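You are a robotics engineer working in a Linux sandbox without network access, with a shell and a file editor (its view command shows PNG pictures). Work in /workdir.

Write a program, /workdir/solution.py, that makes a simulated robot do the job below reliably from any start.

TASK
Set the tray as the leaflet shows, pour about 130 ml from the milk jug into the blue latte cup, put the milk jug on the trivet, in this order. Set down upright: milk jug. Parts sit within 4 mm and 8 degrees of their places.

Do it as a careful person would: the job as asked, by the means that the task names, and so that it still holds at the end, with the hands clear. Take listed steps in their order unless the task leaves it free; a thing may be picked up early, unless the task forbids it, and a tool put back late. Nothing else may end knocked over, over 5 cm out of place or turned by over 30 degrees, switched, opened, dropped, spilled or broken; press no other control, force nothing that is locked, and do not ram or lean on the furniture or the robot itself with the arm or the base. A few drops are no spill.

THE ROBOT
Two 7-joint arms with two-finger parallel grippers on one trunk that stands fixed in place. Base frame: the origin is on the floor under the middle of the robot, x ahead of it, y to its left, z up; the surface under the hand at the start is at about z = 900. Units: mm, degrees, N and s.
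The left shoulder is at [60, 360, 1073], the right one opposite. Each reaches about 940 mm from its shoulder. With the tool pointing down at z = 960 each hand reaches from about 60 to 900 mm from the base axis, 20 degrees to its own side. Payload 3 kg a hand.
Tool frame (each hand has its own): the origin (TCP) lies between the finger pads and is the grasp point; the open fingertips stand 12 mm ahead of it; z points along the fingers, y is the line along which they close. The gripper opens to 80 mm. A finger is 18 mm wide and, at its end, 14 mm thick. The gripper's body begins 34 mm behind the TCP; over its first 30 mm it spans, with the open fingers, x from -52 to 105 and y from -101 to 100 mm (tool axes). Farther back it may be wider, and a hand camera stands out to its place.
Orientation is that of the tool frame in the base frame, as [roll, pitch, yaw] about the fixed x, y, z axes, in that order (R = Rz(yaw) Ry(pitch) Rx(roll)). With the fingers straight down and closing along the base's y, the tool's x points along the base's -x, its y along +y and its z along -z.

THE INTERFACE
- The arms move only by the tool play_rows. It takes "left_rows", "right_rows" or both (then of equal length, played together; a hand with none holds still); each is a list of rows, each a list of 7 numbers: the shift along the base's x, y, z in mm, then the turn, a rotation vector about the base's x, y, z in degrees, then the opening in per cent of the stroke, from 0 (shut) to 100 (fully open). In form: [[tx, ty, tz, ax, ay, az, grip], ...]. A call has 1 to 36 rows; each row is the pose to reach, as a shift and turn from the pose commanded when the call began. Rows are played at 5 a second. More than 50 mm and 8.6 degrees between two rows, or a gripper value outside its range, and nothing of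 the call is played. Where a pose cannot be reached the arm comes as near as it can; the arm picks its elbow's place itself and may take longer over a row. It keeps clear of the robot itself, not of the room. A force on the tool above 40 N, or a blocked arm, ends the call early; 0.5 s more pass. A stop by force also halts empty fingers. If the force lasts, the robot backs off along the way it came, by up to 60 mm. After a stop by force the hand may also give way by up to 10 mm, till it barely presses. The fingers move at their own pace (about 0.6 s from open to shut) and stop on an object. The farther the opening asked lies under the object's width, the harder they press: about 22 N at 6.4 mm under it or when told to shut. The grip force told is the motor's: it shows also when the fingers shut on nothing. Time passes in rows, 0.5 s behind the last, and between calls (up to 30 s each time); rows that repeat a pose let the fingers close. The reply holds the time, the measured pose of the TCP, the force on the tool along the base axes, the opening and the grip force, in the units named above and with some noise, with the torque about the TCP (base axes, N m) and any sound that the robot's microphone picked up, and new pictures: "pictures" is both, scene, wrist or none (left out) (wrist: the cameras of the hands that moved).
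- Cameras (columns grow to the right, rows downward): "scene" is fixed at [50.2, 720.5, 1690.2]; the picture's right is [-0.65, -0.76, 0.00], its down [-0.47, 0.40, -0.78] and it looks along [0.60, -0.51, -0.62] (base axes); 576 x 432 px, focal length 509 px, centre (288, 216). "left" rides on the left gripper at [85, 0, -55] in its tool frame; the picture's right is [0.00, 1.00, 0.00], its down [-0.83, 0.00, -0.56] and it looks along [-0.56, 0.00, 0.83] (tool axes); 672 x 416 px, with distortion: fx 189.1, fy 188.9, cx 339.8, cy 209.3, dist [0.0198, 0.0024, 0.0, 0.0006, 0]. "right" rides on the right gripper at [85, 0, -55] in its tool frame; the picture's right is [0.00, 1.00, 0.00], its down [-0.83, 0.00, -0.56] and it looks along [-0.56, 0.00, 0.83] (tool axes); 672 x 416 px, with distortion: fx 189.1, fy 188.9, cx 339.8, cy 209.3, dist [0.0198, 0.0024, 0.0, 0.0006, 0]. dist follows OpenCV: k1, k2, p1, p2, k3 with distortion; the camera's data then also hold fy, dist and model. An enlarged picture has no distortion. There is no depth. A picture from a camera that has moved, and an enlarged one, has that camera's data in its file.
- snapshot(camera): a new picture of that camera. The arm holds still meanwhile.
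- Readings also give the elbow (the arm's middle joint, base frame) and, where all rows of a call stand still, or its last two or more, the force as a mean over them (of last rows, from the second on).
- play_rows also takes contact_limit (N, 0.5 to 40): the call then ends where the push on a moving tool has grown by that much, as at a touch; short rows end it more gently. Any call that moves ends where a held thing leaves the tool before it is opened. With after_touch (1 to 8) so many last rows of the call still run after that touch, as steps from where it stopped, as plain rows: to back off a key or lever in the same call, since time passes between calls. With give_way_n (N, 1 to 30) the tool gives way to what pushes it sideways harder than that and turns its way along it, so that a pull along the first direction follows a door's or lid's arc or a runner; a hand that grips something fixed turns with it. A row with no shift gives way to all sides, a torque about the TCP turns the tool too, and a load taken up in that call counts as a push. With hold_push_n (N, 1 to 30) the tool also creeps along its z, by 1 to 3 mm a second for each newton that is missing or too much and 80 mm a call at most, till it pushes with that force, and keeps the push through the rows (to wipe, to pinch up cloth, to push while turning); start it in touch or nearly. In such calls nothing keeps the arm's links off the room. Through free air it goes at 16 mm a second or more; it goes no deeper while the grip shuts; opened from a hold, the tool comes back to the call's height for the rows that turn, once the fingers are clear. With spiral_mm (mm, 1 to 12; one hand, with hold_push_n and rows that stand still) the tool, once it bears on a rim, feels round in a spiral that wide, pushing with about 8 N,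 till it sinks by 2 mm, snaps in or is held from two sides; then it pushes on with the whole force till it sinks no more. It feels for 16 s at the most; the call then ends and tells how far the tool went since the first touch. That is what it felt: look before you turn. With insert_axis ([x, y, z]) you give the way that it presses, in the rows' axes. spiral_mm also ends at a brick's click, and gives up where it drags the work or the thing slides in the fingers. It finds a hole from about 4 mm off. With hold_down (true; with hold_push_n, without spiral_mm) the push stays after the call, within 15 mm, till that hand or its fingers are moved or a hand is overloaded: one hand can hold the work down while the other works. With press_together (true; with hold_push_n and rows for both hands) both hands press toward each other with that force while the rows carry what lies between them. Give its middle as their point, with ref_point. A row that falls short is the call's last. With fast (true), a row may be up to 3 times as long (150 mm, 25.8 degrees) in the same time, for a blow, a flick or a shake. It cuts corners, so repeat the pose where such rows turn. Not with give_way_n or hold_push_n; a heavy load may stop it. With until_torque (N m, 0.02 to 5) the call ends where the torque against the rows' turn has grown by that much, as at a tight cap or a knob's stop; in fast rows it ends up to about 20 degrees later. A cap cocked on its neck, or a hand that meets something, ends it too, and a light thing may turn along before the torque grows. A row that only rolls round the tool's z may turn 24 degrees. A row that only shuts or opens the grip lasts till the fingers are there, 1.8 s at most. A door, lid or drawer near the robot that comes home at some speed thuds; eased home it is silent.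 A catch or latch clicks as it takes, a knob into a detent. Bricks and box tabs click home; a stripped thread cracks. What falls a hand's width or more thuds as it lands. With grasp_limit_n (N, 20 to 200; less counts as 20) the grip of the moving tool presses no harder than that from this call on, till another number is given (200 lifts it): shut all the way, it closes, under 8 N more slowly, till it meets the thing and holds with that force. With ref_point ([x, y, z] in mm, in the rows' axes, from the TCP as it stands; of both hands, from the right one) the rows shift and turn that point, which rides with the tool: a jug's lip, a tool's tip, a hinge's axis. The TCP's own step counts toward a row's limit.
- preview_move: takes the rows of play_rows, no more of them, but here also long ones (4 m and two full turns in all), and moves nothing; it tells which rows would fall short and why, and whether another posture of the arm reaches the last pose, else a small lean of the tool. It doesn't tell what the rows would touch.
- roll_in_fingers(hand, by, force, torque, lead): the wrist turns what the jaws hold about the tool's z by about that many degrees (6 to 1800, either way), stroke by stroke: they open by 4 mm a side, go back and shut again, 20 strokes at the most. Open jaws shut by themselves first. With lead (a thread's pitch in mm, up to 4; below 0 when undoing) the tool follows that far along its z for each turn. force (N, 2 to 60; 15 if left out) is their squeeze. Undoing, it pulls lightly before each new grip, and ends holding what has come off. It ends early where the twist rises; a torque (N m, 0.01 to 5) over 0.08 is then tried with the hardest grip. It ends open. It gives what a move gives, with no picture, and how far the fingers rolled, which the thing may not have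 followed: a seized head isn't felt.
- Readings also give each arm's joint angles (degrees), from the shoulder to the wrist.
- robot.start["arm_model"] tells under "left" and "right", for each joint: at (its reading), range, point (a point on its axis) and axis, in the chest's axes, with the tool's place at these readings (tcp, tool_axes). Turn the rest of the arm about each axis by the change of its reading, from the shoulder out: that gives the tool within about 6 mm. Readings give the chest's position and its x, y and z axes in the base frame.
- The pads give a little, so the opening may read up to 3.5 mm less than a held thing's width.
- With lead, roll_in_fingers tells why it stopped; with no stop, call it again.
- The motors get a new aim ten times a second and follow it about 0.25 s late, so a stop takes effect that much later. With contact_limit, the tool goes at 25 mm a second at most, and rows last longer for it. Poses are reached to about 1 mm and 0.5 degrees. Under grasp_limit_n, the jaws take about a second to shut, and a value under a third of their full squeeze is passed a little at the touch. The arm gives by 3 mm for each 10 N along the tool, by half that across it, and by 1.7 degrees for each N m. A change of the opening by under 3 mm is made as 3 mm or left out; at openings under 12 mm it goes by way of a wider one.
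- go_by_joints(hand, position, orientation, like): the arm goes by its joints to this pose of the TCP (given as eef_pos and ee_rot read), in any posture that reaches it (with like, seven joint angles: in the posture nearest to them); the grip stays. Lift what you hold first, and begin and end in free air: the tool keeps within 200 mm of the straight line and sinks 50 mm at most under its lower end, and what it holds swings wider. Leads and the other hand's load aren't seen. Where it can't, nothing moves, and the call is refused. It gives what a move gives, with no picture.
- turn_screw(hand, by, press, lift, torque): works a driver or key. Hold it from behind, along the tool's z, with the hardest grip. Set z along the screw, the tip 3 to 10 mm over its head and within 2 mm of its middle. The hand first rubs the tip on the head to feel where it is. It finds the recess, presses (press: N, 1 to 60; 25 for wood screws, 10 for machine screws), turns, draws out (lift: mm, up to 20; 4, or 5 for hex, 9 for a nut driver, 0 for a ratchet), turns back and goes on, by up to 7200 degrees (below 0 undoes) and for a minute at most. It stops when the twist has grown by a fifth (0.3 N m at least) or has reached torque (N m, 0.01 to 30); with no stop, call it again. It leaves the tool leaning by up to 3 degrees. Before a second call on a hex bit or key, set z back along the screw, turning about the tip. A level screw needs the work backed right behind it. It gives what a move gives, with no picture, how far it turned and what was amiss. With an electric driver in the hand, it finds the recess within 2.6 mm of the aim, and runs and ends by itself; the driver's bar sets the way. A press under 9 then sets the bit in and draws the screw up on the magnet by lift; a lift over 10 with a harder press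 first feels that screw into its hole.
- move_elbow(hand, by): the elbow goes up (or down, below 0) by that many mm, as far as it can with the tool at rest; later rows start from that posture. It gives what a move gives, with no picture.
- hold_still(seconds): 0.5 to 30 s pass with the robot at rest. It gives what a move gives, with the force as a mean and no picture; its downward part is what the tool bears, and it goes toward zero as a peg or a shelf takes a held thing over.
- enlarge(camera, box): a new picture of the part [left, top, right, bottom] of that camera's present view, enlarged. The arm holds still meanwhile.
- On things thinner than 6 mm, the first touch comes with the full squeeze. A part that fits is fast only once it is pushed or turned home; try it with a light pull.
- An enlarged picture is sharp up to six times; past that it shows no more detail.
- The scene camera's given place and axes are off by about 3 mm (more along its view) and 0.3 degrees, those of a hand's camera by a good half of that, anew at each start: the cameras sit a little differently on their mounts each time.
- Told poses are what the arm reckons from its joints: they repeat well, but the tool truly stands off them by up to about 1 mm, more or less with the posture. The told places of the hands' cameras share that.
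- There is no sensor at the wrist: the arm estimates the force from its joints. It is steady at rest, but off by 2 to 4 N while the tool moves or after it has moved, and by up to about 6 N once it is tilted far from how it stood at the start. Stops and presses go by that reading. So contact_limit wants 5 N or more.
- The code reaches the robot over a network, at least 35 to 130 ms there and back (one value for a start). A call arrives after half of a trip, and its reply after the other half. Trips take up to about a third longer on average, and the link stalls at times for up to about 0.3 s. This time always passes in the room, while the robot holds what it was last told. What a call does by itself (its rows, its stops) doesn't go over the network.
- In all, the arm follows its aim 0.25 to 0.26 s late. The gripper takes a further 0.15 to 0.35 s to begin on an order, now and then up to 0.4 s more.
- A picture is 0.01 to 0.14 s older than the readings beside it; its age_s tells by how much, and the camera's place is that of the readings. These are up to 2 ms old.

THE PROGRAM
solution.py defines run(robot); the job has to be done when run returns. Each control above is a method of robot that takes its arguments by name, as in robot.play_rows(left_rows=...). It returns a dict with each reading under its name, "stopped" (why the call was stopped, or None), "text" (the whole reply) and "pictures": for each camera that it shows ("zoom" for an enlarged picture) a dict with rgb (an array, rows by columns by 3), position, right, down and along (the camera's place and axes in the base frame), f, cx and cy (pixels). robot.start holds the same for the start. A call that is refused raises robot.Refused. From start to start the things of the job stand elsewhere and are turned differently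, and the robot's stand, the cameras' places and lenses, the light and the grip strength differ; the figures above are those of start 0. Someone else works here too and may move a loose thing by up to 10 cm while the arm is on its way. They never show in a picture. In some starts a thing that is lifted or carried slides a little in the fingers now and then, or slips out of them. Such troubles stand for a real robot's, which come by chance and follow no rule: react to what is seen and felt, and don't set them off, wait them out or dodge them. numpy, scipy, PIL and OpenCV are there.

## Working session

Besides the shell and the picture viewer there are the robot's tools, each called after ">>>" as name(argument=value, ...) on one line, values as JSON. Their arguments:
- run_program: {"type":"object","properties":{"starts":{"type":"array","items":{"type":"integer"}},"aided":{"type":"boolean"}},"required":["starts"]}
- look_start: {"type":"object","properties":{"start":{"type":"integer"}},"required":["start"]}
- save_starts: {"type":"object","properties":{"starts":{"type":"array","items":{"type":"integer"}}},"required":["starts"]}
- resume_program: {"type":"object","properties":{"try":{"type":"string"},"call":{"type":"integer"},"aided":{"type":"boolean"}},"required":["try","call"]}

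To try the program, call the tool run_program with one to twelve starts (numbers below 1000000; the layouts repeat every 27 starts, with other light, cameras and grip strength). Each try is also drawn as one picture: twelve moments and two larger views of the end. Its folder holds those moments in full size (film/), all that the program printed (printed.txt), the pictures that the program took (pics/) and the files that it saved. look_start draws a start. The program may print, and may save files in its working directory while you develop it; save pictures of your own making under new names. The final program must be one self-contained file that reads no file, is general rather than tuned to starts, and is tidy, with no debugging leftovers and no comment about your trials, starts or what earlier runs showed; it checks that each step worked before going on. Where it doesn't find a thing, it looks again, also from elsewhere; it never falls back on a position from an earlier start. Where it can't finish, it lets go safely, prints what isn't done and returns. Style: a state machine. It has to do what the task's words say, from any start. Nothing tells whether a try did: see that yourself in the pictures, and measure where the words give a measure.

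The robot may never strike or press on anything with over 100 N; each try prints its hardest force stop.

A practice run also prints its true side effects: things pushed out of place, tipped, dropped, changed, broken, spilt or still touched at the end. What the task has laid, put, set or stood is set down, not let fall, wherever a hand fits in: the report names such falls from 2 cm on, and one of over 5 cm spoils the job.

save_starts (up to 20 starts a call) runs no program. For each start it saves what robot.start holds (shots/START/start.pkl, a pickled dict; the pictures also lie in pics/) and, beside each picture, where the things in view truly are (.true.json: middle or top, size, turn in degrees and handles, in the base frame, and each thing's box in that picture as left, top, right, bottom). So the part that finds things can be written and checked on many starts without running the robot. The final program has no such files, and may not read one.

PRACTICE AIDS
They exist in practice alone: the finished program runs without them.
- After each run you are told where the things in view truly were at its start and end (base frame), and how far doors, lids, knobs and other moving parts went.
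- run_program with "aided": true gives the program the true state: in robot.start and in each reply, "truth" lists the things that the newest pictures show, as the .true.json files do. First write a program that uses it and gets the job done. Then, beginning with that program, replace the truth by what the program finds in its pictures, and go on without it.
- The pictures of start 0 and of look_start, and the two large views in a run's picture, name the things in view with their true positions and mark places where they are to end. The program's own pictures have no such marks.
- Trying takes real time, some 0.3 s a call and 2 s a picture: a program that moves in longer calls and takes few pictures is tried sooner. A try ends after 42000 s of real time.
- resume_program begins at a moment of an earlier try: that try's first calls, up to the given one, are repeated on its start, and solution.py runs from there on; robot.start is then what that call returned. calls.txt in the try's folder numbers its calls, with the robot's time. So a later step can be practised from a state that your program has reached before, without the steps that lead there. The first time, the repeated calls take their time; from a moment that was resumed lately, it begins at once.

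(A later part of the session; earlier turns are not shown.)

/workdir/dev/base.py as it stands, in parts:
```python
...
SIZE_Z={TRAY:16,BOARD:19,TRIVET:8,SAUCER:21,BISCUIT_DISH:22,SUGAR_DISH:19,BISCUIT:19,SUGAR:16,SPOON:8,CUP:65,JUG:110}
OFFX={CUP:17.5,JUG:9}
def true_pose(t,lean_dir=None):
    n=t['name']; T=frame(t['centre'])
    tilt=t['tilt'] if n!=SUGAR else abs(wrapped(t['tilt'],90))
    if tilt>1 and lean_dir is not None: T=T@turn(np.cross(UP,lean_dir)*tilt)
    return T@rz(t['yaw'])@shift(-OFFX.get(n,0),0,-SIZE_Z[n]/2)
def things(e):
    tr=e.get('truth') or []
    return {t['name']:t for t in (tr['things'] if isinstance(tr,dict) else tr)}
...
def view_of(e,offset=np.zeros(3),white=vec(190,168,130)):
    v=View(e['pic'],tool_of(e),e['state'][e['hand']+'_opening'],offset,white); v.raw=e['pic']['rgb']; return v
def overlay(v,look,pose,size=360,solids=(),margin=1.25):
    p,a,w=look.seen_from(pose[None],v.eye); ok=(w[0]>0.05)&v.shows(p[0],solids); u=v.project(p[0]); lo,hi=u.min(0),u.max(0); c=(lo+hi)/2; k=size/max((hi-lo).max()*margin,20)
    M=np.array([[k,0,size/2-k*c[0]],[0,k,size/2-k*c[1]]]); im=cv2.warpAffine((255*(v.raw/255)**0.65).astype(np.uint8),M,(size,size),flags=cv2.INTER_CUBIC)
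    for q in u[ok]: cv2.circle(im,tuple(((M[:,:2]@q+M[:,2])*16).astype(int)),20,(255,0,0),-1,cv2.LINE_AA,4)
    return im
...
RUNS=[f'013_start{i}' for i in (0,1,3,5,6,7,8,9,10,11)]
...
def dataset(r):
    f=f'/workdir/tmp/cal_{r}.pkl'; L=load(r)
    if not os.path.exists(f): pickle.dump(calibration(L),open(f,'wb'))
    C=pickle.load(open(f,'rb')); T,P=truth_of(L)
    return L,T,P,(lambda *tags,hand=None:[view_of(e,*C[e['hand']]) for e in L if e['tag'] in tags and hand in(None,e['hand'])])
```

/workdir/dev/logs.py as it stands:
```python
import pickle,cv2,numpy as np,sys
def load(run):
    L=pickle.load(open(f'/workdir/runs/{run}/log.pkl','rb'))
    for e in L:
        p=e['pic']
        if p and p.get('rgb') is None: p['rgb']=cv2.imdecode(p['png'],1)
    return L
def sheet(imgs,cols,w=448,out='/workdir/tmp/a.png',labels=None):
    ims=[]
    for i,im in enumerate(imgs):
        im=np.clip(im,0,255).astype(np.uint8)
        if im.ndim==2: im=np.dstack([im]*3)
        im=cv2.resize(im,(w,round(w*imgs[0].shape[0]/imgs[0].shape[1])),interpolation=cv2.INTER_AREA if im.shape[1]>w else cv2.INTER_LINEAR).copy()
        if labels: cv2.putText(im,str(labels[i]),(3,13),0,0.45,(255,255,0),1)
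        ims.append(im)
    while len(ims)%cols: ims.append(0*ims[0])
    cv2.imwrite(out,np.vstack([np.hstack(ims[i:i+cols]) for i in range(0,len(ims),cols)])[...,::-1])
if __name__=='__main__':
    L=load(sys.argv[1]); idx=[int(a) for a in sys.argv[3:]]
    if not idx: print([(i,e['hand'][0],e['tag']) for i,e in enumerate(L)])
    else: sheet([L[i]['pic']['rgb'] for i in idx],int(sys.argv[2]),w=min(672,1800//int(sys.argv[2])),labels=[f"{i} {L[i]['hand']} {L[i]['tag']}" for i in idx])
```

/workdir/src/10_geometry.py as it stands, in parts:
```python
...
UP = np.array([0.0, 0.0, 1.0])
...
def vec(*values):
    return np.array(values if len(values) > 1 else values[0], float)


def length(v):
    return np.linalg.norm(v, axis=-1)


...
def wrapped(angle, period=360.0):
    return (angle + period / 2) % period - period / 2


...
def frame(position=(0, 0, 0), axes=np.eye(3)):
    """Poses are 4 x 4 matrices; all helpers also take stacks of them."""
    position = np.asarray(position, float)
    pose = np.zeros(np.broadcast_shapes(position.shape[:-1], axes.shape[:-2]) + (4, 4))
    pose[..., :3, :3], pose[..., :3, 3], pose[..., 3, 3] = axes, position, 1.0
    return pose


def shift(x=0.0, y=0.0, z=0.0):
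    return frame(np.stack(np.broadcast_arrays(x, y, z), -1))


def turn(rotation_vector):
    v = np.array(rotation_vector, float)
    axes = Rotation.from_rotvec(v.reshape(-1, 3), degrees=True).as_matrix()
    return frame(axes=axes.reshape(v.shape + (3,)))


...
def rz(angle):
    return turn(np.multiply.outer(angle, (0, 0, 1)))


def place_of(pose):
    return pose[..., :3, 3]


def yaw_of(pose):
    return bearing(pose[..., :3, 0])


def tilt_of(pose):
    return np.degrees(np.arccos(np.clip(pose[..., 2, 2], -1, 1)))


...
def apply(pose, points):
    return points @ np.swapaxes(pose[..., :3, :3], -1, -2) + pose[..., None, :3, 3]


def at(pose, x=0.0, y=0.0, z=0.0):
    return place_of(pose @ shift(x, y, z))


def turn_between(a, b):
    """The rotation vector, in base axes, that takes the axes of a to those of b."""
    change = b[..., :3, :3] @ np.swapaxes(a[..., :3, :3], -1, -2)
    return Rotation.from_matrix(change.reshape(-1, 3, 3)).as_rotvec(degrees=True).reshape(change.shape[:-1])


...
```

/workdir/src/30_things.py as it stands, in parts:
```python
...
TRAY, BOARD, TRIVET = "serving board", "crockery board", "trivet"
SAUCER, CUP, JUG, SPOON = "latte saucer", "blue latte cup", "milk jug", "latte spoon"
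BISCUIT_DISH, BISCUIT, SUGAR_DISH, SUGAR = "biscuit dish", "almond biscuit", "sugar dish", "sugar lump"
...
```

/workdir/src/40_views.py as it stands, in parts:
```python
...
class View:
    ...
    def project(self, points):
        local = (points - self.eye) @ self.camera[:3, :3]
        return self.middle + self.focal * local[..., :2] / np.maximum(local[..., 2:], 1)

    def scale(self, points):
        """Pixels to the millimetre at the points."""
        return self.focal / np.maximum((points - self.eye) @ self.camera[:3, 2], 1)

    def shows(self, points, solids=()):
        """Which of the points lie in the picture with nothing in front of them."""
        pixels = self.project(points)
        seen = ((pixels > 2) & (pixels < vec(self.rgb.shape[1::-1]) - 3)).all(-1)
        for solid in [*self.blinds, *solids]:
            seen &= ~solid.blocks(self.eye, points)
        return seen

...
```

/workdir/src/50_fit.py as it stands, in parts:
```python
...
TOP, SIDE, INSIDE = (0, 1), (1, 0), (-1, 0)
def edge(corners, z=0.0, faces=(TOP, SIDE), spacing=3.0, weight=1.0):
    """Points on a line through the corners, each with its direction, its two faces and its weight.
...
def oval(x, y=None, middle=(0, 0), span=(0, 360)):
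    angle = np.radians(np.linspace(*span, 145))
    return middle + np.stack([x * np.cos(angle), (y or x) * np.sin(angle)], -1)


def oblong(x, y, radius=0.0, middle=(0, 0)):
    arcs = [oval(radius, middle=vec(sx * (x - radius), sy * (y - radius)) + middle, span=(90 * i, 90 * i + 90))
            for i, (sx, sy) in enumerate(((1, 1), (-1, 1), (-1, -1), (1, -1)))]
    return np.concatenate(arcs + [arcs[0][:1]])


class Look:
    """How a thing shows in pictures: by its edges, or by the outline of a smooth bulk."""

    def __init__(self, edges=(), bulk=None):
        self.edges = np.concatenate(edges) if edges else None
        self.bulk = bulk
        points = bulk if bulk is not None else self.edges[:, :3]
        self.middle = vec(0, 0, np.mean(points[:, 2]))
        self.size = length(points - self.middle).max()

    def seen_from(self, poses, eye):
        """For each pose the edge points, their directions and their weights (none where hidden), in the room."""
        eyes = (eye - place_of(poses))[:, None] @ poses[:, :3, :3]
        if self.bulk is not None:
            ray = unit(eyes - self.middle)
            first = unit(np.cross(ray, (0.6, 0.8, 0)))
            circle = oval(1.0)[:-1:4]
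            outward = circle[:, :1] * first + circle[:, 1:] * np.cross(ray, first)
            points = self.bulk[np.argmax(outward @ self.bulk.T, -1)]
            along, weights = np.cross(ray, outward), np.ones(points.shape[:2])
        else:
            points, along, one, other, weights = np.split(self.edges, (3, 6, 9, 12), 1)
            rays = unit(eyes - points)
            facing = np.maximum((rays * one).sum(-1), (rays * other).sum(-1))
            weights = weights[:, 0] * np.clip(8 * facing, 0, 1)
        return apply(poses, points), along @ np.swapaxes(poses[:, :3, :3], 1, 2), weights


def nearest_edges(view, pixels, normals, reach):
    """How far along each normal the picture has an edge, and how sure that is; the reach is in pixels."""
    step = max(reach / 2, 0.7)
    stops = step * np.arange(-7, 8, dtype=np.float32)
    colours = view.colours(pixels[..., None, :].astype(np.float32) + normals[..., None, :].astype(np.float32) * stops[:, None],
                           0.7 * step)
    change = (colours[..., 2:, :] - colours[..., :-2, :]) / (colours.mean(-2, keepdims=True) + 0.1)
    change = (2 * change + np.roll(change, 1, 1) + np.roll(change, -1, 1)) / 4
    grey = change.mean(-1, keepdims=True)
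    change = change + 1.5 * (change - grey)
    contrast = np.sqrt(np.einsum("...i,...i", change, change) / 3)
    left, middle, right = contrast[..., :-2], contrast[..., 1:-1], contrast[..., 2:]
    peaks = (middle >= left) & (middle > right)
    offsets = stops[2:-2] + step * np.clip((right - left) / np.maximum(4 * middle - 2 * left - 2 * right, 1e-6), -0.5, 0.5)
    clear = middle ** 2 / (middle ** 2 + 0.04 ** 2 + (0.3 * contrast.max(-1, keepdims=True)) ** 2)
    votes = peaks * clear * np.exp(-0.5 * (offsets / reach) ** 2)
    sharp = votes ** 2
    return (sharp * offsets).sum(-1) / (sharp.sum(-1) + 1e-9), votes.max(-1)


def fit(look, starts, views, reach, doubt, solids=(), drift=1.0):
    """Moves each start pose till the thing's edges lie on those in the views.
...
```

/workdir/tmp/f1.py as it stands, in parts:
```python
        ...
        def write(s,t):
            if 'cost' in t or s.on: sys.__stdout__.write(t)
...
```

```bash
cd /workdir && python3 - <<'E'
s=open('src/50_fit.py').read()
s=s.replace('''    """How a thing shows in pictures: by its edges, or by the outline of a smooth bulk."""

    def __init__(self, edges=(), bulk=None):
        self.edges = np.concatenate(edges) if edges else None
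        self.bulk = bulk
''','''    """How a thing shows in pictures.

    It is fitted by its edges, or by the outline of a smooth bulk. It is first spotted by a round patch
    (x, z and radius) of some tint: ranges of lightness, redness and blueness, as logarithms against the counter.
    """

    def __init__(self, edges=(), bulk=None, patch=(0, 0, 0), tint=None, spins=(0,), lean=0):
        self.edges = np.concatenate(edges) if edges else None
        self.bulk, self.tint, self.spins, self.lean = bulk, tint, spins, lean
        self.patch, self.radius = vec(patch[0], 0, patch[1]), patch[2]
''')
s=s.replace('''

def nearest_edges(''','''
    def likeness(self, colours):
        """How well each colour goes with the tint, from 0 to 1."""
        red, green, blue = np.moveaxis(np.log(colours + 0.025), -1, 0)
        tints = np.stack([(red + green + blue) / 3, red - green, blue - green], -1)
        low, high = vec(self.tint).T
        return np.exp(-0.5 * length((tints - np.clip(tints, low, high)) / (0.25, 0.05, 0.07)) ** 2)

    def tinted(self, poses, views, solids=()):
        """For each pose, how much of the patch has the right tint."""
        spread = np.concatenate([oval(part * self.radius)[:-1:18] for part in (0.3, 0.55, 0.75)])
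        points = apply(poses, self.patch + np.column_stack([spread, np.zeros(len(spread))]))
        seen = np.array([view.shows(points, solids) for view in views])
        alike = np.array([self.likeness(view.colours(view.project(points), 1.4)) for view in views])
        return (seen * alike).sum((0, 2)) / np.maximum(seen.sum((0, 2)), 4)


def spots(look, views, middle, half, solids=(), count=8):
    """The likeliest places of a thing's patch on a level square: well tinted, with edges all round."""
    step = look.radius / 5
    line = step * np.arange(-int(half / step) - 7, int(half / step) + 8)
    points = middle + np.stack([*np.meshgrid(line, line), np.zeros((len(line),) * 2)], -1)
    total, seen = np.zeros((2, len(line), len(line)))
    for view in views:
        colours = view.colours(view.project(points), 0.4 * step * np.median(view.scale(points)))
        shown = view.shows(points, solids).astype(np.float32)
        down, across = np.gradient(np.log(colours + 0.1), axis=(0, 1))
        ringed = 0.0
        for x, y in oval(1.0)[:-1:12]:
            change = length(x * across + y * down) ** 2
            clear = cv2.dilate(change / (change + 0.07 ** 2), np.ones((3, 3)))
            ringed += np.roll(clear, (-round(5 * y), -round(5 * x)), (0, 1)) / 12
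        cover = cv2.blur(shown, (9, 9)) ** 2
        total += cover * ringed ** 2 * cv2.blur(look.likeness(colours) * shown, (5, 5))
        seen += cover
    merit = cv2.GaussianBlur(total / np.maximum(seen, 1), (0, 0), 1.0)[7:-7, 7:-7]
    peaks = np.argwhere((merit >= cv2.dilate(merit, np.ones((7, 7)))) & (merit > 0.15 * merit.max() + 0.002))
    peaks = peaks[np.argsort(-merit[tuple(peaks.T)])[:count]] + 7
    return points[tuple(peaks.T)]


def nearest_edges(''')
open('src/50_fit.py','w').write(s)
E
cat > src/55_looks.py <<'E'
def dish_edges(rim, z, floor, foot):
    return [edge(oval(rim), z), edge(oval(rim - 2.5), z, (TOP, INSIDE), weight=0.5),
            edge(oval(floor), 8, [(-0.85, 0.53)], weight=0.6), edge(oval(foot), 0, [(0.85, -0.45)], weight=0.3)]


def recess_edges(corners):
    return [edge(corners, 16, [TOP], 6), edge(corners, 11, [INSIDE], 6, 0.5)]


def mirrored(corners):
    return np.concatenate([corners, vec(corners)[::-1] * (1, -1, 1)])


def level(corners, z):
    return np.column_stack([corners, np.full(len(corners), z)])


ALL_ROUND = range(0, 360, 15)
LOOKS = {
    TRAY: Look([edge(oblong(165, 95, 14), 16, spacing=10), edge(oblong(165, 95, 14), 0, [SIDE], 14, 0.5),
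                *recess_edges(oval(31.5, middle=(-78, 0))), *recess_edges(oval(21.3, middle=(48, 34))),
                *recess_edges(oval(16.3, middle=(122, 34))), *recess_edges(oblong(64.7, 13.7, 13.7, (80, -52)))],
               patch=(0, 16, 95), tint=((-1.7, -0.6), (0.15, 0.42), (-0.28, 0)), spins=range(0, 360, 30)),
    BOARD: Look([edge(oblong(155, 120), 10, spacing=12)],
                patch=(0, 10, 120), tint=((-0.9, -0.1), (0, 0.22), (-0.35, 0)), spins=range(0, 180, 30)),
    TRIVET: Look([edge(oval(56), 7.7, spacing=6), edge(oval(55.6), 0, [SIDE], 6, 0.5),
                  edge(oval(50), 8, [TOP], 8, 0.5), edge(oval(48), 8, [TOP], 8, 0.5)],
                 patch=(0, 8, 56), tint=((-1.3, -0.5), (0.2, 0.4), (-0.6, -0.25))),
    SAUCER: Look([edge(oval(70), 21, spacing=6), edge(oval(67.5), 21, [TOP], 6)],
                 patch=(0, 21, 70), tint=((-0.8, 0.5), (-0.1, 0.08), (-0.08, 0.3)), lean=15),
    BISCUIT_DISH: Look(dish_edges(28.85, 21.7, 17.8, 19.2),
                       patch=(0, 17, 29), tint=((-2.3, -0.5), (-0.8, -0.17), (-0.35, 0.1)), lean=30),
    SUGAR_DISH: Look(dish_edges(23.8, 18.8, 14, 14.7),
                     patch=(0, 15, 24), tint=((-2.5, -0.5), (-0.7, 0), (0.3, 1.3)), lean=30),
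    BISCUIT: Look(bulk=np.concatenate([level(oval(r), z) for r, z in (
                      (14.3, 0), (16.3, 3), (16.7, 6), (15.8, 10), (13.7, 13.5), (10.2, 16.5), (5, 18.5))]),
                  patch=(0, 8, 16), tint=((-1.4, -0.3), (0.18, 0.4), (-0.7, -0.32)), lean=30),
    SUGAR: Look([edge(oblong(7.75, 7.75), 15.8, spacing=2), edge(oblong(7.7, 7.7), 0.2, [SIDE], 2, 0.7),
                 *[edge([(7.7 * x, 7.7 * y, 0), (7.7 * x, 7.7 * y, 16)], faces=[(x, 0, 0), (0, y, 0)], spacing=2)
                   for x in (-1, 1) for y in (-1, 1)]],
                patch=(0, 12, 10), tint=((-1, 0.3), (-0.08, 0.07), (-0.08, 0.25)), spins=(0, 30, 60), lean=30),
    SPOON: Look([edge(oval(16, 11, (-44, 0), (12, 348)), 6),
                 edge([(-10, 1.8), (-28, 1.8)], 5.5), edge([(-28, -1.8), (-10, -1.8)], 5.5),
                 edge(oblong(35, 4.75, 1, (25, 0)), 7.3, weight=0.6),
                 edge(oblong(35, 4.7, 1, (25, 0)), 0.5, [SIDE], weight=0.4)],
                patch=(-44, 6, 13), tint=((-1.5, 0.5), (-0.1, 0.1), (-0.1, 0.3)), spins=ALL_ROUND),
    CUP: Look([edge(oval(49.9, span=(18, 342)), 64, spacing=5), edge(oval(46), 64, (TOP, INSIDE), 5, 0.6),
               edge(mirrored([(49, -13, 63), (54, -9.5, 62), (61, -7.5, 62), (72, -7, 61), (80, -7, 56), (84, -5, 48),
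                              (85, 0, 46)]), weight=1.3)],
              patch=(0, 64, 50), tint=((-3, -0.8), (-0.7, 0.3), (0.3, 1.5)), spins=ALL_ROUND),
    JUG: Look([edge(np.concatenate([level(oval(40.7, span=(-135, 135)), 109), mirrored(
                   [(-28.8, 28.8, 109), (-36, 20.5, 109), (-42, 14.5, 109), (-50, 9, 108), (-56, 4, 107), (-57.5, 0, 107)])]),
                    spacing=4),
               edge(oval(44), 0, [SIDE], 6, 0.5), edge([(45, -9), (71, -9)], 103), edge([(71, 9), (45, 9)], 103),
               *[edge([(73, y, 100), (73, y, 34)], faces=[(1, 0, 0), (0, y / 9, 0)], spacing=4) for y in (-9, 9)]],
              patch=(0, 109, 41), tint=((-1.2, 0.5), (-0.1, 0.15), (-0.15, 0.2)), spins=ALL_ROUND),
}
OPEN_FINGERS = Look([edge(vec(line) * (1, side, 1), faces=[(1, 0, 0)], spacing=1) for side in (-1, 1) for line in (
    [(9.6, 40, 8.7), (9.6, 52.5, 8.7)], [(9.7, 48.8, -5.6), (9.7, 48.8, 7.9)], [(9.7, 53.7, -5.6), (9.7, 53.7, 7.9)],
    [(-6.7, 47.5, -6.7), (8.3, 47.5, -6.7)], [(-7.5, 39.5, -6.3), (-7.5, 46.5, -6.3)],
    [(9.9, 48.6, -8.1), (9.9, 55.6, -19.1)], [(9.9, 56.2, -8.1), (9.9, 61.6, -16.6)],
    [(-8.5, 48.2, -8.3), (-8.5, 54.2, -17.8)])])
E
cat > tmp/v4.py <<'E'
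exec(open('/workdir/dev/base.py').read())
import time
for n in sys.argv[1:] or LOOKS:
    look=LOOKS[n]; out=[]; t0=time.time()
    for r in RUNS:
        L,T,P,views=dataset(r); t=place_of(P[TRAY])
        if n==TRAY: vs,mid,half=views('wide'),vec(600,100,900),400
        elif n in(CUP,JUG): vs,mid,half=views('back'),t+vec(190,0,0),250
        elif n==TRIVET: vs,mid,half=views('tile','tile3'),t+vec(290,-270,0),300
        else: vs,mid,half=views('tile'),t+vec(40,-370,8 if n!=SPOON else 19),320
        c=spots(look,vs,mid+look.patch*UP,half,count=30); d=length((c-at(P[n],*look.patch))[:,:2]); k=np.argmin(d)
        out.append(f'{k}/{len(c)}:{d[k]:.0f}')
    print(n,*out,'%.1fs'%(time.time()-t0))
E
python3 tmp/v4.py
```

```text
serving board 1/9:64 0/6:72 0/6:65 1/6:94 0/8:89 1/9:75 2/7:94 0/10:78 1/8:76 1/10:67 1.9s
crockery board 0/2:57 0/4:82 0/4:82 0/3:62 0/3:68 0/3:41 0/2:105 2/4:103 0/4:82 0/3:71 2.3s
trivet 0/5:3 0/5:8 0/7:9 0/6:8 0/4:8 0/6:4 0/7:8 0/4:7 0/5:5 0/6:5 2.3s
latte saucer 0/6:7 1/7:19 0/9:9 0/6:11 0/7:7 0/7:7 0/8:12 0/7:9 0/8:5 0/6:7 2.1s
biscuit dish 0/2:2 0/1:8 0/1:3 0/1:5 0/2:4 0/2:2 0/2:3 0/1:5 0/4:6 0/2:4 2.3s
sugar dish 0/1:4 0/2:6 0/2:6 0/1:2 0/1:3 0/3:5 0/2:3 0/9:1 0/4:3 0/4:1 2.5s
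almond biscuit 0/24:4 0/20:2 0/30:2 0/27:2 0/22:2 0/25:1 0/21:3 0/14:4 0/23:1 0/23:2 3.3s
sugar lump 1/30:3 0/30:4 0/30:1 2/30:0 4/30:3 1/30:1 3/30:9 1/30:1 2/30:2 2/30:1 5.6s
latte spoon 0/30:2 3/30:5 0/30:2 1/30:3 0/30:4 0/30:2 0/30:3 0/30:2 0/30:2 1/30:7 4.0s
blue latte cup 0/3:32 0/6:32 0/3:25 0/1:28 0/2:23 0/3:21 0/3:24 0/5:28 0/3:34 0/5:34 1.8s
milk jug 0/14:8 0/17:7 0/15:9 0/12:5 0/13:9 0/12:7 0/14:1 0/11:2 0/14:7 0/12:9 1.8s
```

```bash
cd /workdir && python3 - <<'E'
s=open('src/55_looks.py').read()
a=s.index("    BOARD: Look("); b=s.index("    TRIVET: Look(")
s=s[:a]+s[b:]
s=s.replace("patch=(0, 16, 95), tint=((-1.7, -0.6), (0.15, 0.42), (-0.28, 0)), spins=range(0, 360, 30))","patch=(70, 16, 95), tint=((-1.7, -0.6), (0.15, 0.42), (-0.28, 0)), spins=range(0, 360, 30))")
open('src/55_looks.py','w').write(s)
s=open('src/50_fit.py').read()
s=s.replace("cv2.blur(look.likeness(colours) * shown, (5, 5))","np.sqrt(cv2.blur(look.likeness(colours) * shown, (7, 7)) + 1e-6)")
s+='''

def jitter(pose, look, millimetres, degrees=0.0, count=12):
    """The pose, and others close to it."""
    noise = np.random.default_rng(0).normal(size=(count, 6)) * np.minimum(np.arange(count), 1)[:, None]
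    centre = at(pose, *look.middle)
    return frame(centre + noise[:, :3] * millimetres) @ turn(noise[:, 3:] * degrees) @ frame(-centre) @ pose


def best_fit(look, starts, views, reach, doubt, solids=(), drift=1.0):
    """The best of the fits from these starts, polished, and how well it shows."""
    poses, borne = fit(look, starts, views, reach, doubt, solids, drift)
    near = jitter(poses[np.argmax(borne)], look, np.minimum(doubt[:3] / 2, 1.3), np.minimum(doubt[3:] / 2, 1.5))
    poses, borne = fit(look, near, views, 1.0, doubt, solids, drift)
    best = np.argmax(borne)
    return poses[best], borne[best] * min(1.0, 2.5 * look.tinted(poses[[best]], views, solids)[0])


def search(look, views, middle, half, solids=()):
    """Poses that the thing may have within the square, the likeliest first, each with how well it shows."""
    leans = np.concatenate([[(0, 0, 0)], level(oval(look.lean)[:-1:24], 0)]) if look.lean else np.zeros((1, 3))
    turns = (turn(leans)[:, None] @ rz(vec(look.spins))).reshape(-1, 4, 4)
    doubt = vec(100, 100, 6, look.lean / 2 + 0.3, look.lean / 2 + 0.3, 30)
    found = []
    for spot in spots(look, views, middle + look.patch * UP, half, solids):
        near = [view for view in views if view.shows(spot, solids)]
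        if near:
            poses, borne = fit(look, frame(spot) @ turns @ frame(-look.patch), near, look.radius / 3, doubt, solids)
            starts = poses[np.argmax(borne)] @ rz(vec(look.spins))
            found.append(best_fit(look, starts, near, look.radius / 10 + 1, doubt, solids))
    return sorted(found, key=lambda pair: -pair[1])
'''
open('src/50_fit.py','w').write(s)
E
cat > tmp/v5.py <<'E'
exec(open('/workdir/dev/base.py').read())
import time
cv2.setNumThreads(1)
for n in sys.argv[1:] or LOOKS:
    look=LOOKS[n]; out=[]; t0=time.time()
    for r in RUNS:
        L,T,P,views=dataset(r); t=place_of(P[TRAY])
        if n==TRAY: vs,mid,half=views('wide'),vec(600,100,900),400
        elif n in(CUP,JUG): vs,mid,half=views('back'),t+vec(190,0,0),250
        elif n==TRIVET: vs,mid,half=views('tile','tile3'),t+vec(290,-270,0),300
        else: vs,mid,half=views('tile'),t+vec(40,-370,8 if n!=SPOON else 19),320
        F=search(look,vs,mid,half)
        good=[length(at(p,*look.middle)-at(P[n],*look.middle))<5 and (len(look.spins)<5 or abs(wrapped(yaw_of(p)-yaw_of(P[n])))<5) and abs(tilt_of(p)-tilt_of(P[n]))<10 for p,s in F]
        a=max([s for (p,s),g in zip(F,good) if g]+[0]); b=max([s for (p,s),g in zip(F,good) if not g]+[0])
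        out.append(f'{a:.2f}/{b:.2f}'+('!' if b>=a else ''))
    print(n,*out,'%.1fs'%(time.time()-t0),flush=True)
E
export OMP_NUM_THREADS=1 OPENBLAS_NUM_THREADS=1; (python3 tmp/v5.py "serving board" trivet "latte saucer" "biscuit dish" "blue latte cup" > tmp/o1 &  python3 tmp/v5.py "sugar dish" "almond biscuit" "sugar lump" "latte spoon" "milk jug" > tmp/o2; wait); cat tmp/o1 tmp/o2
```

```text
serving board 0.70/0.45 0.00/0.71! 0.78/0.49 0.75/0.35 0.69/0.33 0.69/0.43 0.74/0.38 0.71/0.34 0.75/0.42 0.76/0.23 64.6s
trivet 0.66/0.26 0.59/0.30 0.72/0.32 0.70/0.33 0.68/0.32 0.66/0.34 0.69/0.31 0.72/0.31 0.70/0.31 0.71/0.30 16.1s
latte saucer 0.76/0.31 0.75/0.31 0.79/0.40 0.79/0.40 0.73/0.35 0.75/0.34 0.79/0.40 0.76/0.35 0.79/0.39 0.78/0.41 19.1s
biscuit dish 0.64/0.36 0.67/0.04 0.66/0.17 0.67/0.18 0.68/0.38 0.66/0.29 0.67/0.40 0.66/0.04 0.69/0.31 0.69/0.15 11.3s
blue latte cup 0.47/0.10 0.59/0.42 0.54/0.14 0.72/0.09 0.59/0.10 0.71/0.29 0.60/0.09 0.65/0.43 0.53/0.19 0.57/0.23 15.5s
sugar dish 0.71/0.19 0.79/0.32 0.73/0.26 0.69/0.25 0.69/0.39 0.74/0.25 0.77/0.32 0.68/0.43 0.70/0.24 0.72/0.41 16.5s
almond biscuit 0.88/0.56 0.88/0.45 0.88/0.79 0.88/0.50 0.84/0.76 0.87/0.54 0.89/0.49 0.87/0.57 0.82/0.58 0.89/0.60 11.8s
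sugar lump 0.77/0.65 0.77/0.69 0.74/0.73 0.81/0.67 0.72/0.63 0.77/0.67 0.00/0.73! 0.77/0.62 0.82/0.73 0.79/0.70 21.8s
latte spoon 0.76/0.53 0.75/0.57 0.80/0.56 0.78/0.57 0.79/0.57 0.76/0.68 0.77/0.51 0.79/0.52 0.78/0.57 0.79/0.52 41.9s
milk jug 0.59/0.45 0.65/0.43 0.63/0.54 0.62/0.43 0.59/0.49 0.59/0.57 0.63/0.43 0.57/0.50 0.61/0.53 0.62/0.59 40.6s
```

```bash
cd /workdir && cat > tmp/v6.py <<'E'
exec(open('/workdir/dev/base.py').read())
ims=[];lab=[]
for n,k,cnt in [(TRAY,1,1),(SUGAR,6,2),(SUGAR,2,1),(SUGAR,8,1),(SUGAR,1,1),(BISCUIT,2,1),(BISCUIT,4,1),(JUG,5,1),(JUG,9,1),(SPOON,5,1),(CUP,0,1)]:
    look=LOOKS[n]; L,T,P,views=dataset(RUNS[k]); t=place_of(P[TRAY])
    if n==TRAY: vs,mid,half=views('wide'),vec(600,100,900),400
    elif n in(CUP,JUG): vs,mid,half=views('back'),t+vec(190,0,0),250
    else: vs,mid,half=views('tile'),t+vec(40,-370,8 if n!=SPOON else 19),320
    F=search(look,vs,mid,half)
    good=[length(at(p,*look.middle)-at(P[n],*look.middle))<5 and (len(look.spins)<5 or abs(wrapped(yaw_of(p)-yaw_of(P[n])))<5) and abs(tilt_of(p)-tilt_of(P[n]))<10 for p,s in F]
    for p,s in [f for f,g in zip(F,good) if not g or n==CUP][:cnt]:
        for h in('left','right'):
            v=[v for v in views('wide' if n==TRAY else 'back' if n in(CUP,JUG) else 'tile',hand=h) if v.shows(at(p,*look.middle))] or vs
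            ims.append(overlay(v[0],look,p,300,margin=2.5 if look.size<30 else 1.2)); lab.append(f'{n[:8]} {k} {s:.2f} {(place_of(p)-place_of(P[n])).round()} {tilt_of(p):.0f}')
sheet(ims,6,300,labels=lab)
E
python3 tmp/v6.py
```

```text
(no output)
```

View /workdir/tmp/a.png

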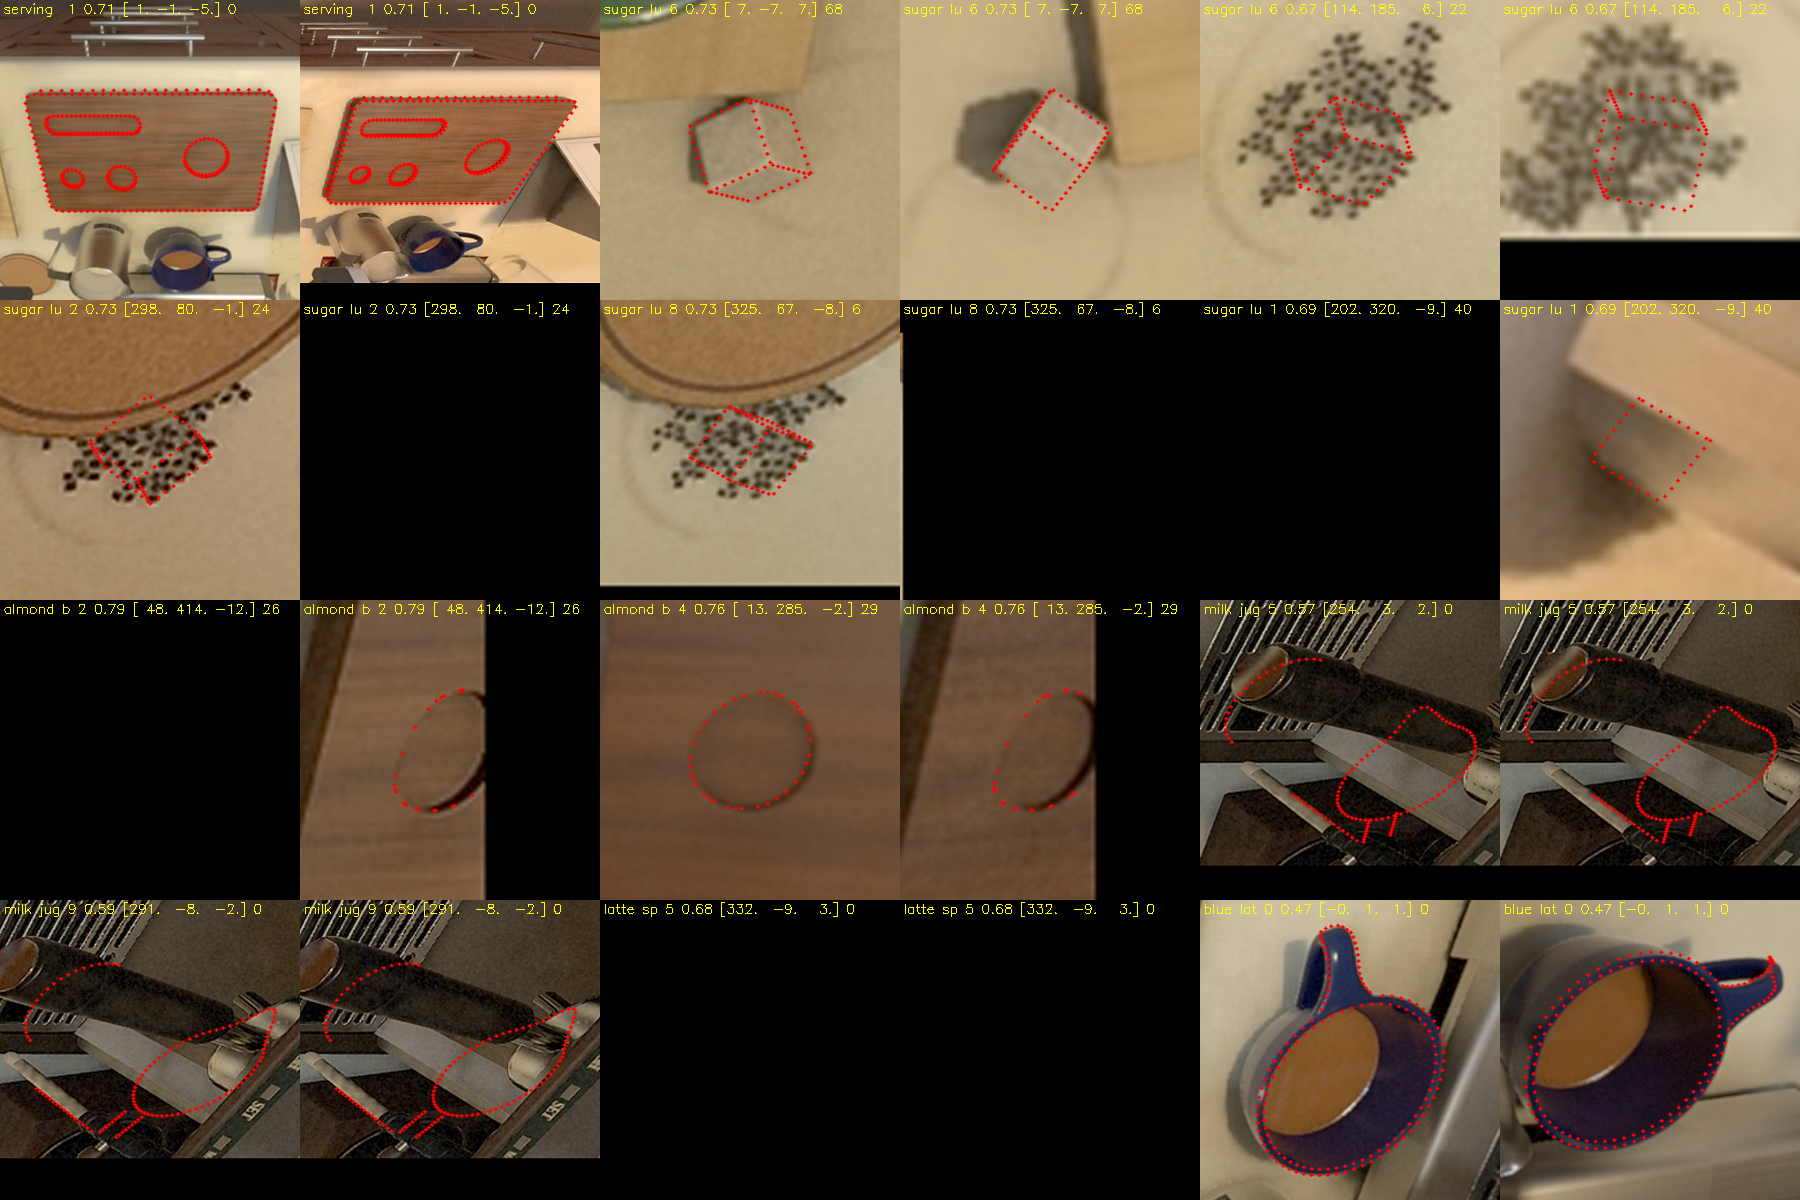

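```bash
cd /workdir && python3 - <<'E'
s=open('src/50_fit.py').read()
a=s.index("    change = (2 * change"); b=s.index("    left, middle, right =")
s=s[:a]+'''    change = change + 1.5 * (change - change.mean(-1, keepdims=True))
    before, after = np.roll(change, 1, 1), np.roll(change, -1, 1)
    contrast = np.sqrt(squared((2 * change + before + after) / 4) / 3)
    clutter = np.minimum(squared(change - before), squared(change - after))[..., 1:-1] / 3
'''+s[b:]
s=s.replace("(middle ** 2 + 0.04 ** 2 + (0.3 * contrast.max(-1, keepdims=True)) ** 2)","(middle ** 2 + 0.04 ** 2 + (0.3 * contrast.max(-1, keepdims=True)) ** 2 + 2 * clutter)")
s=s.replace("doubt = vec(100, 100, 6,","doubt = vec(100, 100, 6 if look.size < 100 else 0.5,")
s+='''

def face_up(pose):
    """The pose of the sugar cube, taken from the face that it most nearly stands on."""
    turns = frame(axes=Rotation.create_group("O").as_matrix())
    poses = pose @ shift(z=8) @ turns @ shift(z=-8)
    return poses[np.argmin(tilt_of(poses) + 0.01 * length(turn_between(pose, poses)))]
'''
open('src/50_fit.py','w').write(s)
s=open('src/10_geometry.py').read()
s=s.replace('''def length(v):
    return np.linalg.norm(v, axis=-1)
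''','''def squared(v):
    return np.einsum("...i,...i", v, v)


def length(v):
    return np.sqrt(squared(v))
''')
open('src/10_geometry.py','w').write(s)
s=open('tmp/v5.py').read()
s=s.replace("F=search(look,vs,mid,half)","F=search(look,vs,mid,half)\n        if n==SUGAR: F=[(face_up(p),s) for p,s in F]")
open('tmp/v5.py','w').write(s)
E
export OMP_NUM_THREADS=1 OPENBLAS_NUM_THREADS=1; (python3 tmp/v5.py "serving board" trivet "latte saucer" "biscuit dish" "blue latte cup" > tmp/o1 &  python3 tmp/v5.py "sugar dish" "almond biscuit" "sugar lump" "latte spoon" "milk jug" > tmp/o2; wait); cat tmp/o1 tmp/o2; python3 dev/logs.py 011_start0 3; python3 dev/logs.py 012_start0 3
```

```text
serving board 0.66/0.36 0.61/0.30 0.71/0.21 0.69/0.29 0.64/0.25 0.62/0.30 0.69/0.27 0.66/0.28 0.69/0.28 0.70/0.18 65.1s
trivet 0.65/0.20 0.57/0.20 0.68/0.23 0.68/0.22 0.66/0.21 0.64/0.24 0.67/0.21 0.70/0.22 0.67/0.21 0.69/0.22 16.0s
latte saucer 0.74/0.24 0.73/0.22 0.77/0.33 0.77/0.31 0.72/0.27 0.74/0.26 0.78/0.32 0.74/0.30 0.77/0.30 0.76/0.30 20.9s
biscuit dish 0.63/0.34 0.64/0.03 0.61/0.15 0.64/0.16 0.66/0.37 0.63/0.26 0.64/0.37 0.64/0.04 0.65/0.28 0.65/0.12 13.3s
blue latte cup 0.44/0.08 0.55/0.28 0.50/0.07 0.66/0.06 0.55/0.04 0.64/0.24 0.56/0.07 0.59/0.29 0.48/0.08 0.53/0.13 19.2s
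sugar dish 0.69/0.16 0.78/0.29 0.68/0.23 0.63/0.24 0.65/0.39 0.71/0.19 0.75/0.31 0.66/0.39 0.65/0.19 0.70/0.38 15.6s
almond biscuit 0.85/0.52 0.86/0.44 0.83/0.76 0.86/0.47 0.82/0.73 0.83/0.46 0.87/0.44 0.85/0.53 0.80/0.50 0.83/0.56 10.7s
sugar lump 0.72/0.61 0.72/0.63 0.00/0.70! 0.75/0.57 0.68/0.55 0.72/0.59 0.65/0.60 0.73/0.57 0.76/0.59 0.74/0.62 21.9s
latte spoon 0.70/0.50 0.71/0.41 0.76/0.62 0.73/0.51 0.73/0.48 0.70/0.60 0.71/0.46 0.73/0.47 0.72/0.51 0.73/0.56 42.9s
milk jug 0.56/0.33 0.57/0.29 0.55/0.36 0.56/0.31 0.52/0.36 0.50/0.34 0.57/0.29 0.54/0.33 0.53/0.39 0.53/0.40 48.6s
[(0, 'r', 'saucer before'), (1, 'r', 'saucer held'), (2, 'r', 'saucer hover'), (3, 'r', 'saucer placed'), (4, 'r', 'biscuit dish before'), (5, 'r', 'biscuit dish held'), (6, 'r', 'biscuit dish hover'), (7, 'r', 'biscuit dish down'), (8, 'r', 'biscuit dish placed'), (9, 'r', 'almond biscuit before'), (10, 'r', 'almond biscuit held'), (11, 'r', 'almond biscuit hover'), (12, 'r', 'almond biscuit down'), (13, 'r', 'almond biscuit placed'), (14, 'r', 'sugar dish before'), (15, 'r', 'sugar dish held'), (16, 'r', 'sugar dish hover'), (17, 'r', 'sugar dish down'), (18, 'r', 'sugar dish placed'), (19, 'r', 'sugar lump before'), (20, 'r', 'sugar lump held'), (21, 'r', 'sugar lump hover'), (22, 'r', 'sugar lump down'), (23, 'r', 'sugar lump placed'), (24, 'r', 'latte spoon before'), (25, 'r', 'latte spoon held'), (26, 'r', 'latte spoon hover'), (27, 'r', 'latte spoon down'), (28, 'r', 'latte spoon placed'), (29, 'r', 'cup before'), (30, 'r', 'cup held'), (31, 'r', 'cup hover'), (32, 'r', 'cup down'), (33, 'r', 'cup placed')]
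[(0, 'l', ''), (1, 'r', ''), (2, 's', ''), (3, 'r', 'jug before'), (4, 'r', 'jug turned'), (5, 'r', 'jug pre'), (6, 'r', 'jug shut'), (7, 'r', 'jug up'), (8, 'l', 'cup empty'), (9, 'r', 'at cup'), (10, 'l', 'at cup'), (11, 'l', 'pour 30'), (12, 'r', 'pour 30'), (13, 'l', 'pour 33'), (14, 'r', 'pour 33'), (15, 'l', 'pour 36'), (16, 'r', 'pour 36'), (17, 'l', 'pour 39'), (18, 'r', 'pour 39'), (19, 'l', 'pour 42'), (20, 'r', 'pour 42'), (21, 'l', 'pour 45'), (22, 'r', 'pour 45'), (23, 'l', 'pour 48'), (24, 'r', 'pour 48'), (25, 'l', 'pour 51'), (26, 'r', 'pour 51'), (27, 'l', 'pour 54'), (28, 'r', 'pour 54'), (29, 'l', 'pour 57'), (30, 'r', 'pour 57'), (31, 'l', 'pour 60'), (32, 'r', 'pour 60'), (33, 'l', 'wait'), (34, 'r', 'after'), (35, 'l', 'cup full')]
```

```bash
cd /workdir
cat > tmp/v7.py <<'E'
exec(open('/workdir/dev/base.py').read())
dataset('013_start0'); C=pickle.load(open('/workdir/tmp/cal_013_start0.pkl','rb'))
L=load('011_start0'); ims=[];lab=[]
NM={'saucer':SAUCER,'cup':CUP}
for i,e in enumerate(L):
    n,phase=e['tag'].rsplit(' ',1); n=NM.get(n,n)
    if 'dist' in e['pic'] or n not in things(e): continue
    v=view_of(e,*C[e['hand']]); t=things(e)[n]; P=true_pose(t,vec(0,-1,0)); look=LOOKS[n]
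    held=phase in('held','hover','down')
    st=jitter(frame((2,-2,0))@P,look,vec(2,2,1 if held else 0.3),4,16)
    Q,s=best_fit(look,st,[v],3,vec(10,10,3 if held else 0.7,8,8,10),drift=0)
    if n==SUGAR: Q=face_up(Q)
    print(i,e['tag'],'%.2f'%s,'tint %.2f'%look.tinted(Q[None],[v])[0],at(Q,OFFX.get(n,0),0,SIZE_Z[n]/2)-vec(t['centre']),'tilt %.1f/%d'%(tilt_of(Q),t['tilt']),'yaw %.1f'%wrapped(yaw_of(Q)-t['yaw'],90) if len(look.spins)>1 else '')
    ims.append(overlay(v,look,Q,300,margin=1.6)); lab.append(f'{i} {phase} {s:.2f}')
sheet(ims,6,300,labels=lab)
E
python3 tmp/v7.py
```

```text
0 saucer before 0.72 tint 0.88 [0.06 0.17 0.37] tilt 0.3/0 
1 saucer held 0.63 tint 0.99 [-0.67  0.29  0.08] tilt 27.4/28 
3 saucer placed 0.70 tint 0.99 [-0.2   0.8   0.55] tilt 0.3/0 
4 biscuit dish before 0.63 tint 0.89 [-0.14 -0.21 -0.5 ] tilt 1.4/0 
5 biscuit dish held 0.56 tint 0.58 [-0.9   0.66 -0.16] tilt 0.7/0 
6 biscuit dish hover 0.53 tint 0.56 [-0.43  0.46 -0.16] tilt 1.0/0 
7 biscuit dish down 0.56 tint 0.47 [-0.72  0.8  -0.03] tilt 1.1/0 
8 biscuit dish placed 0.65 tint 0.80 [-0.08 -0.44 -0.24] tilt 1.1/0 
9 almond biscuit before 0.77 tint 1.00 [ 0.4  -0.28  0.69] tilt 35.7/38 
10 almond biscuit held 0.76 tint 1.00 [ 0.05 -0.32  1.21] tilt 39.5/38 
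11 almond biscuit hover 0.51 tint 0.29 [-1.47  1.01  1.19] tilt 5.2/0 
12 almond biscuit down 0.71 tint 0.49 [-3.57  1.21  3.26] tilt 7.9/0 
13 almond biscuit placed 0.75 tint 0.82 [ 0.16  0.22 -1.2 ] tilt 11.6/0 
14 sugar dish before 0.73 tint 1.00 [-0.1  -0.87 -0.03] tilt 1.7/0 
15 sugar dish held 0.63 tint 0.88 [-0.75  0.13  0.5 ] tilt 1.1/0 
16 sugar dish hover 0.57 tint 0.99 [ 0.27 -0.22 -0.24] tilt 1.8/0 
17 sugar dish down 0.62 tint 0.94 [-0.08  0.78 -0.04] tilt 1.2/0 
18 sugar dish placed 0.76 tint 1.00 [0.31 0.45 0.61] tilt 1.4/0 
19 sugar lump before 0.81 tint 1.00 [ 0.45 -0.49 -0.35] tilt 3.0/0 yaw -0.0
20 sugar lump held 0.80 tint 0.95 [ 0.32 -0.46 -0.19] tilt 3.0/0 yaw -2.4
21 sugar lump hover 0.83 tint 0.41 [ 0.34  0.03 -1.  ] tilt 2.5/1 yaw -1.4
22 sugar lump down 0.76 tint 0.41 [0.77 0.21 0.3 ] tilt 3.3/1 yaw 1.3
23 sugar lump placed 0.85 tint 0.98 [-0.58  0.33  1.48] tilt 3.6/0 yaw -0.1
24 latte spoon before 0.69 tint 0.96 [ 0.09 -1.97  1.43] tilt 1.9/0 yaw -0.3
25 latte spoon held 0.65 tint 0.95 [-0.15 -2.5   0.55] tilt 3.4/0 yaw -0.4
26 latte spoon hover 0.66 tint 0.92 [ 0.06 -2.14  1.92] tilt 3.0/0 yaw 0.1
27 latte spoon down 0.80 tint 0.95 [ 0.13 -0.89  1.94] tilt 0.7/0 yaw -0.4
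28 latte spoon placed 0.76 tint 0.97 [-0.02 -0.88  0.17] tilt 1.5/0 yaw -0.4
29 cup before 0.46 tint 0.27 [-0.19  0.8   0.51] tilt 0.5/0 yaw -0.2
33 cup placed 0.20 tint 0.12 [-0.32  0.61  0.63] tilt 0.2/0 yaw -0.4
```

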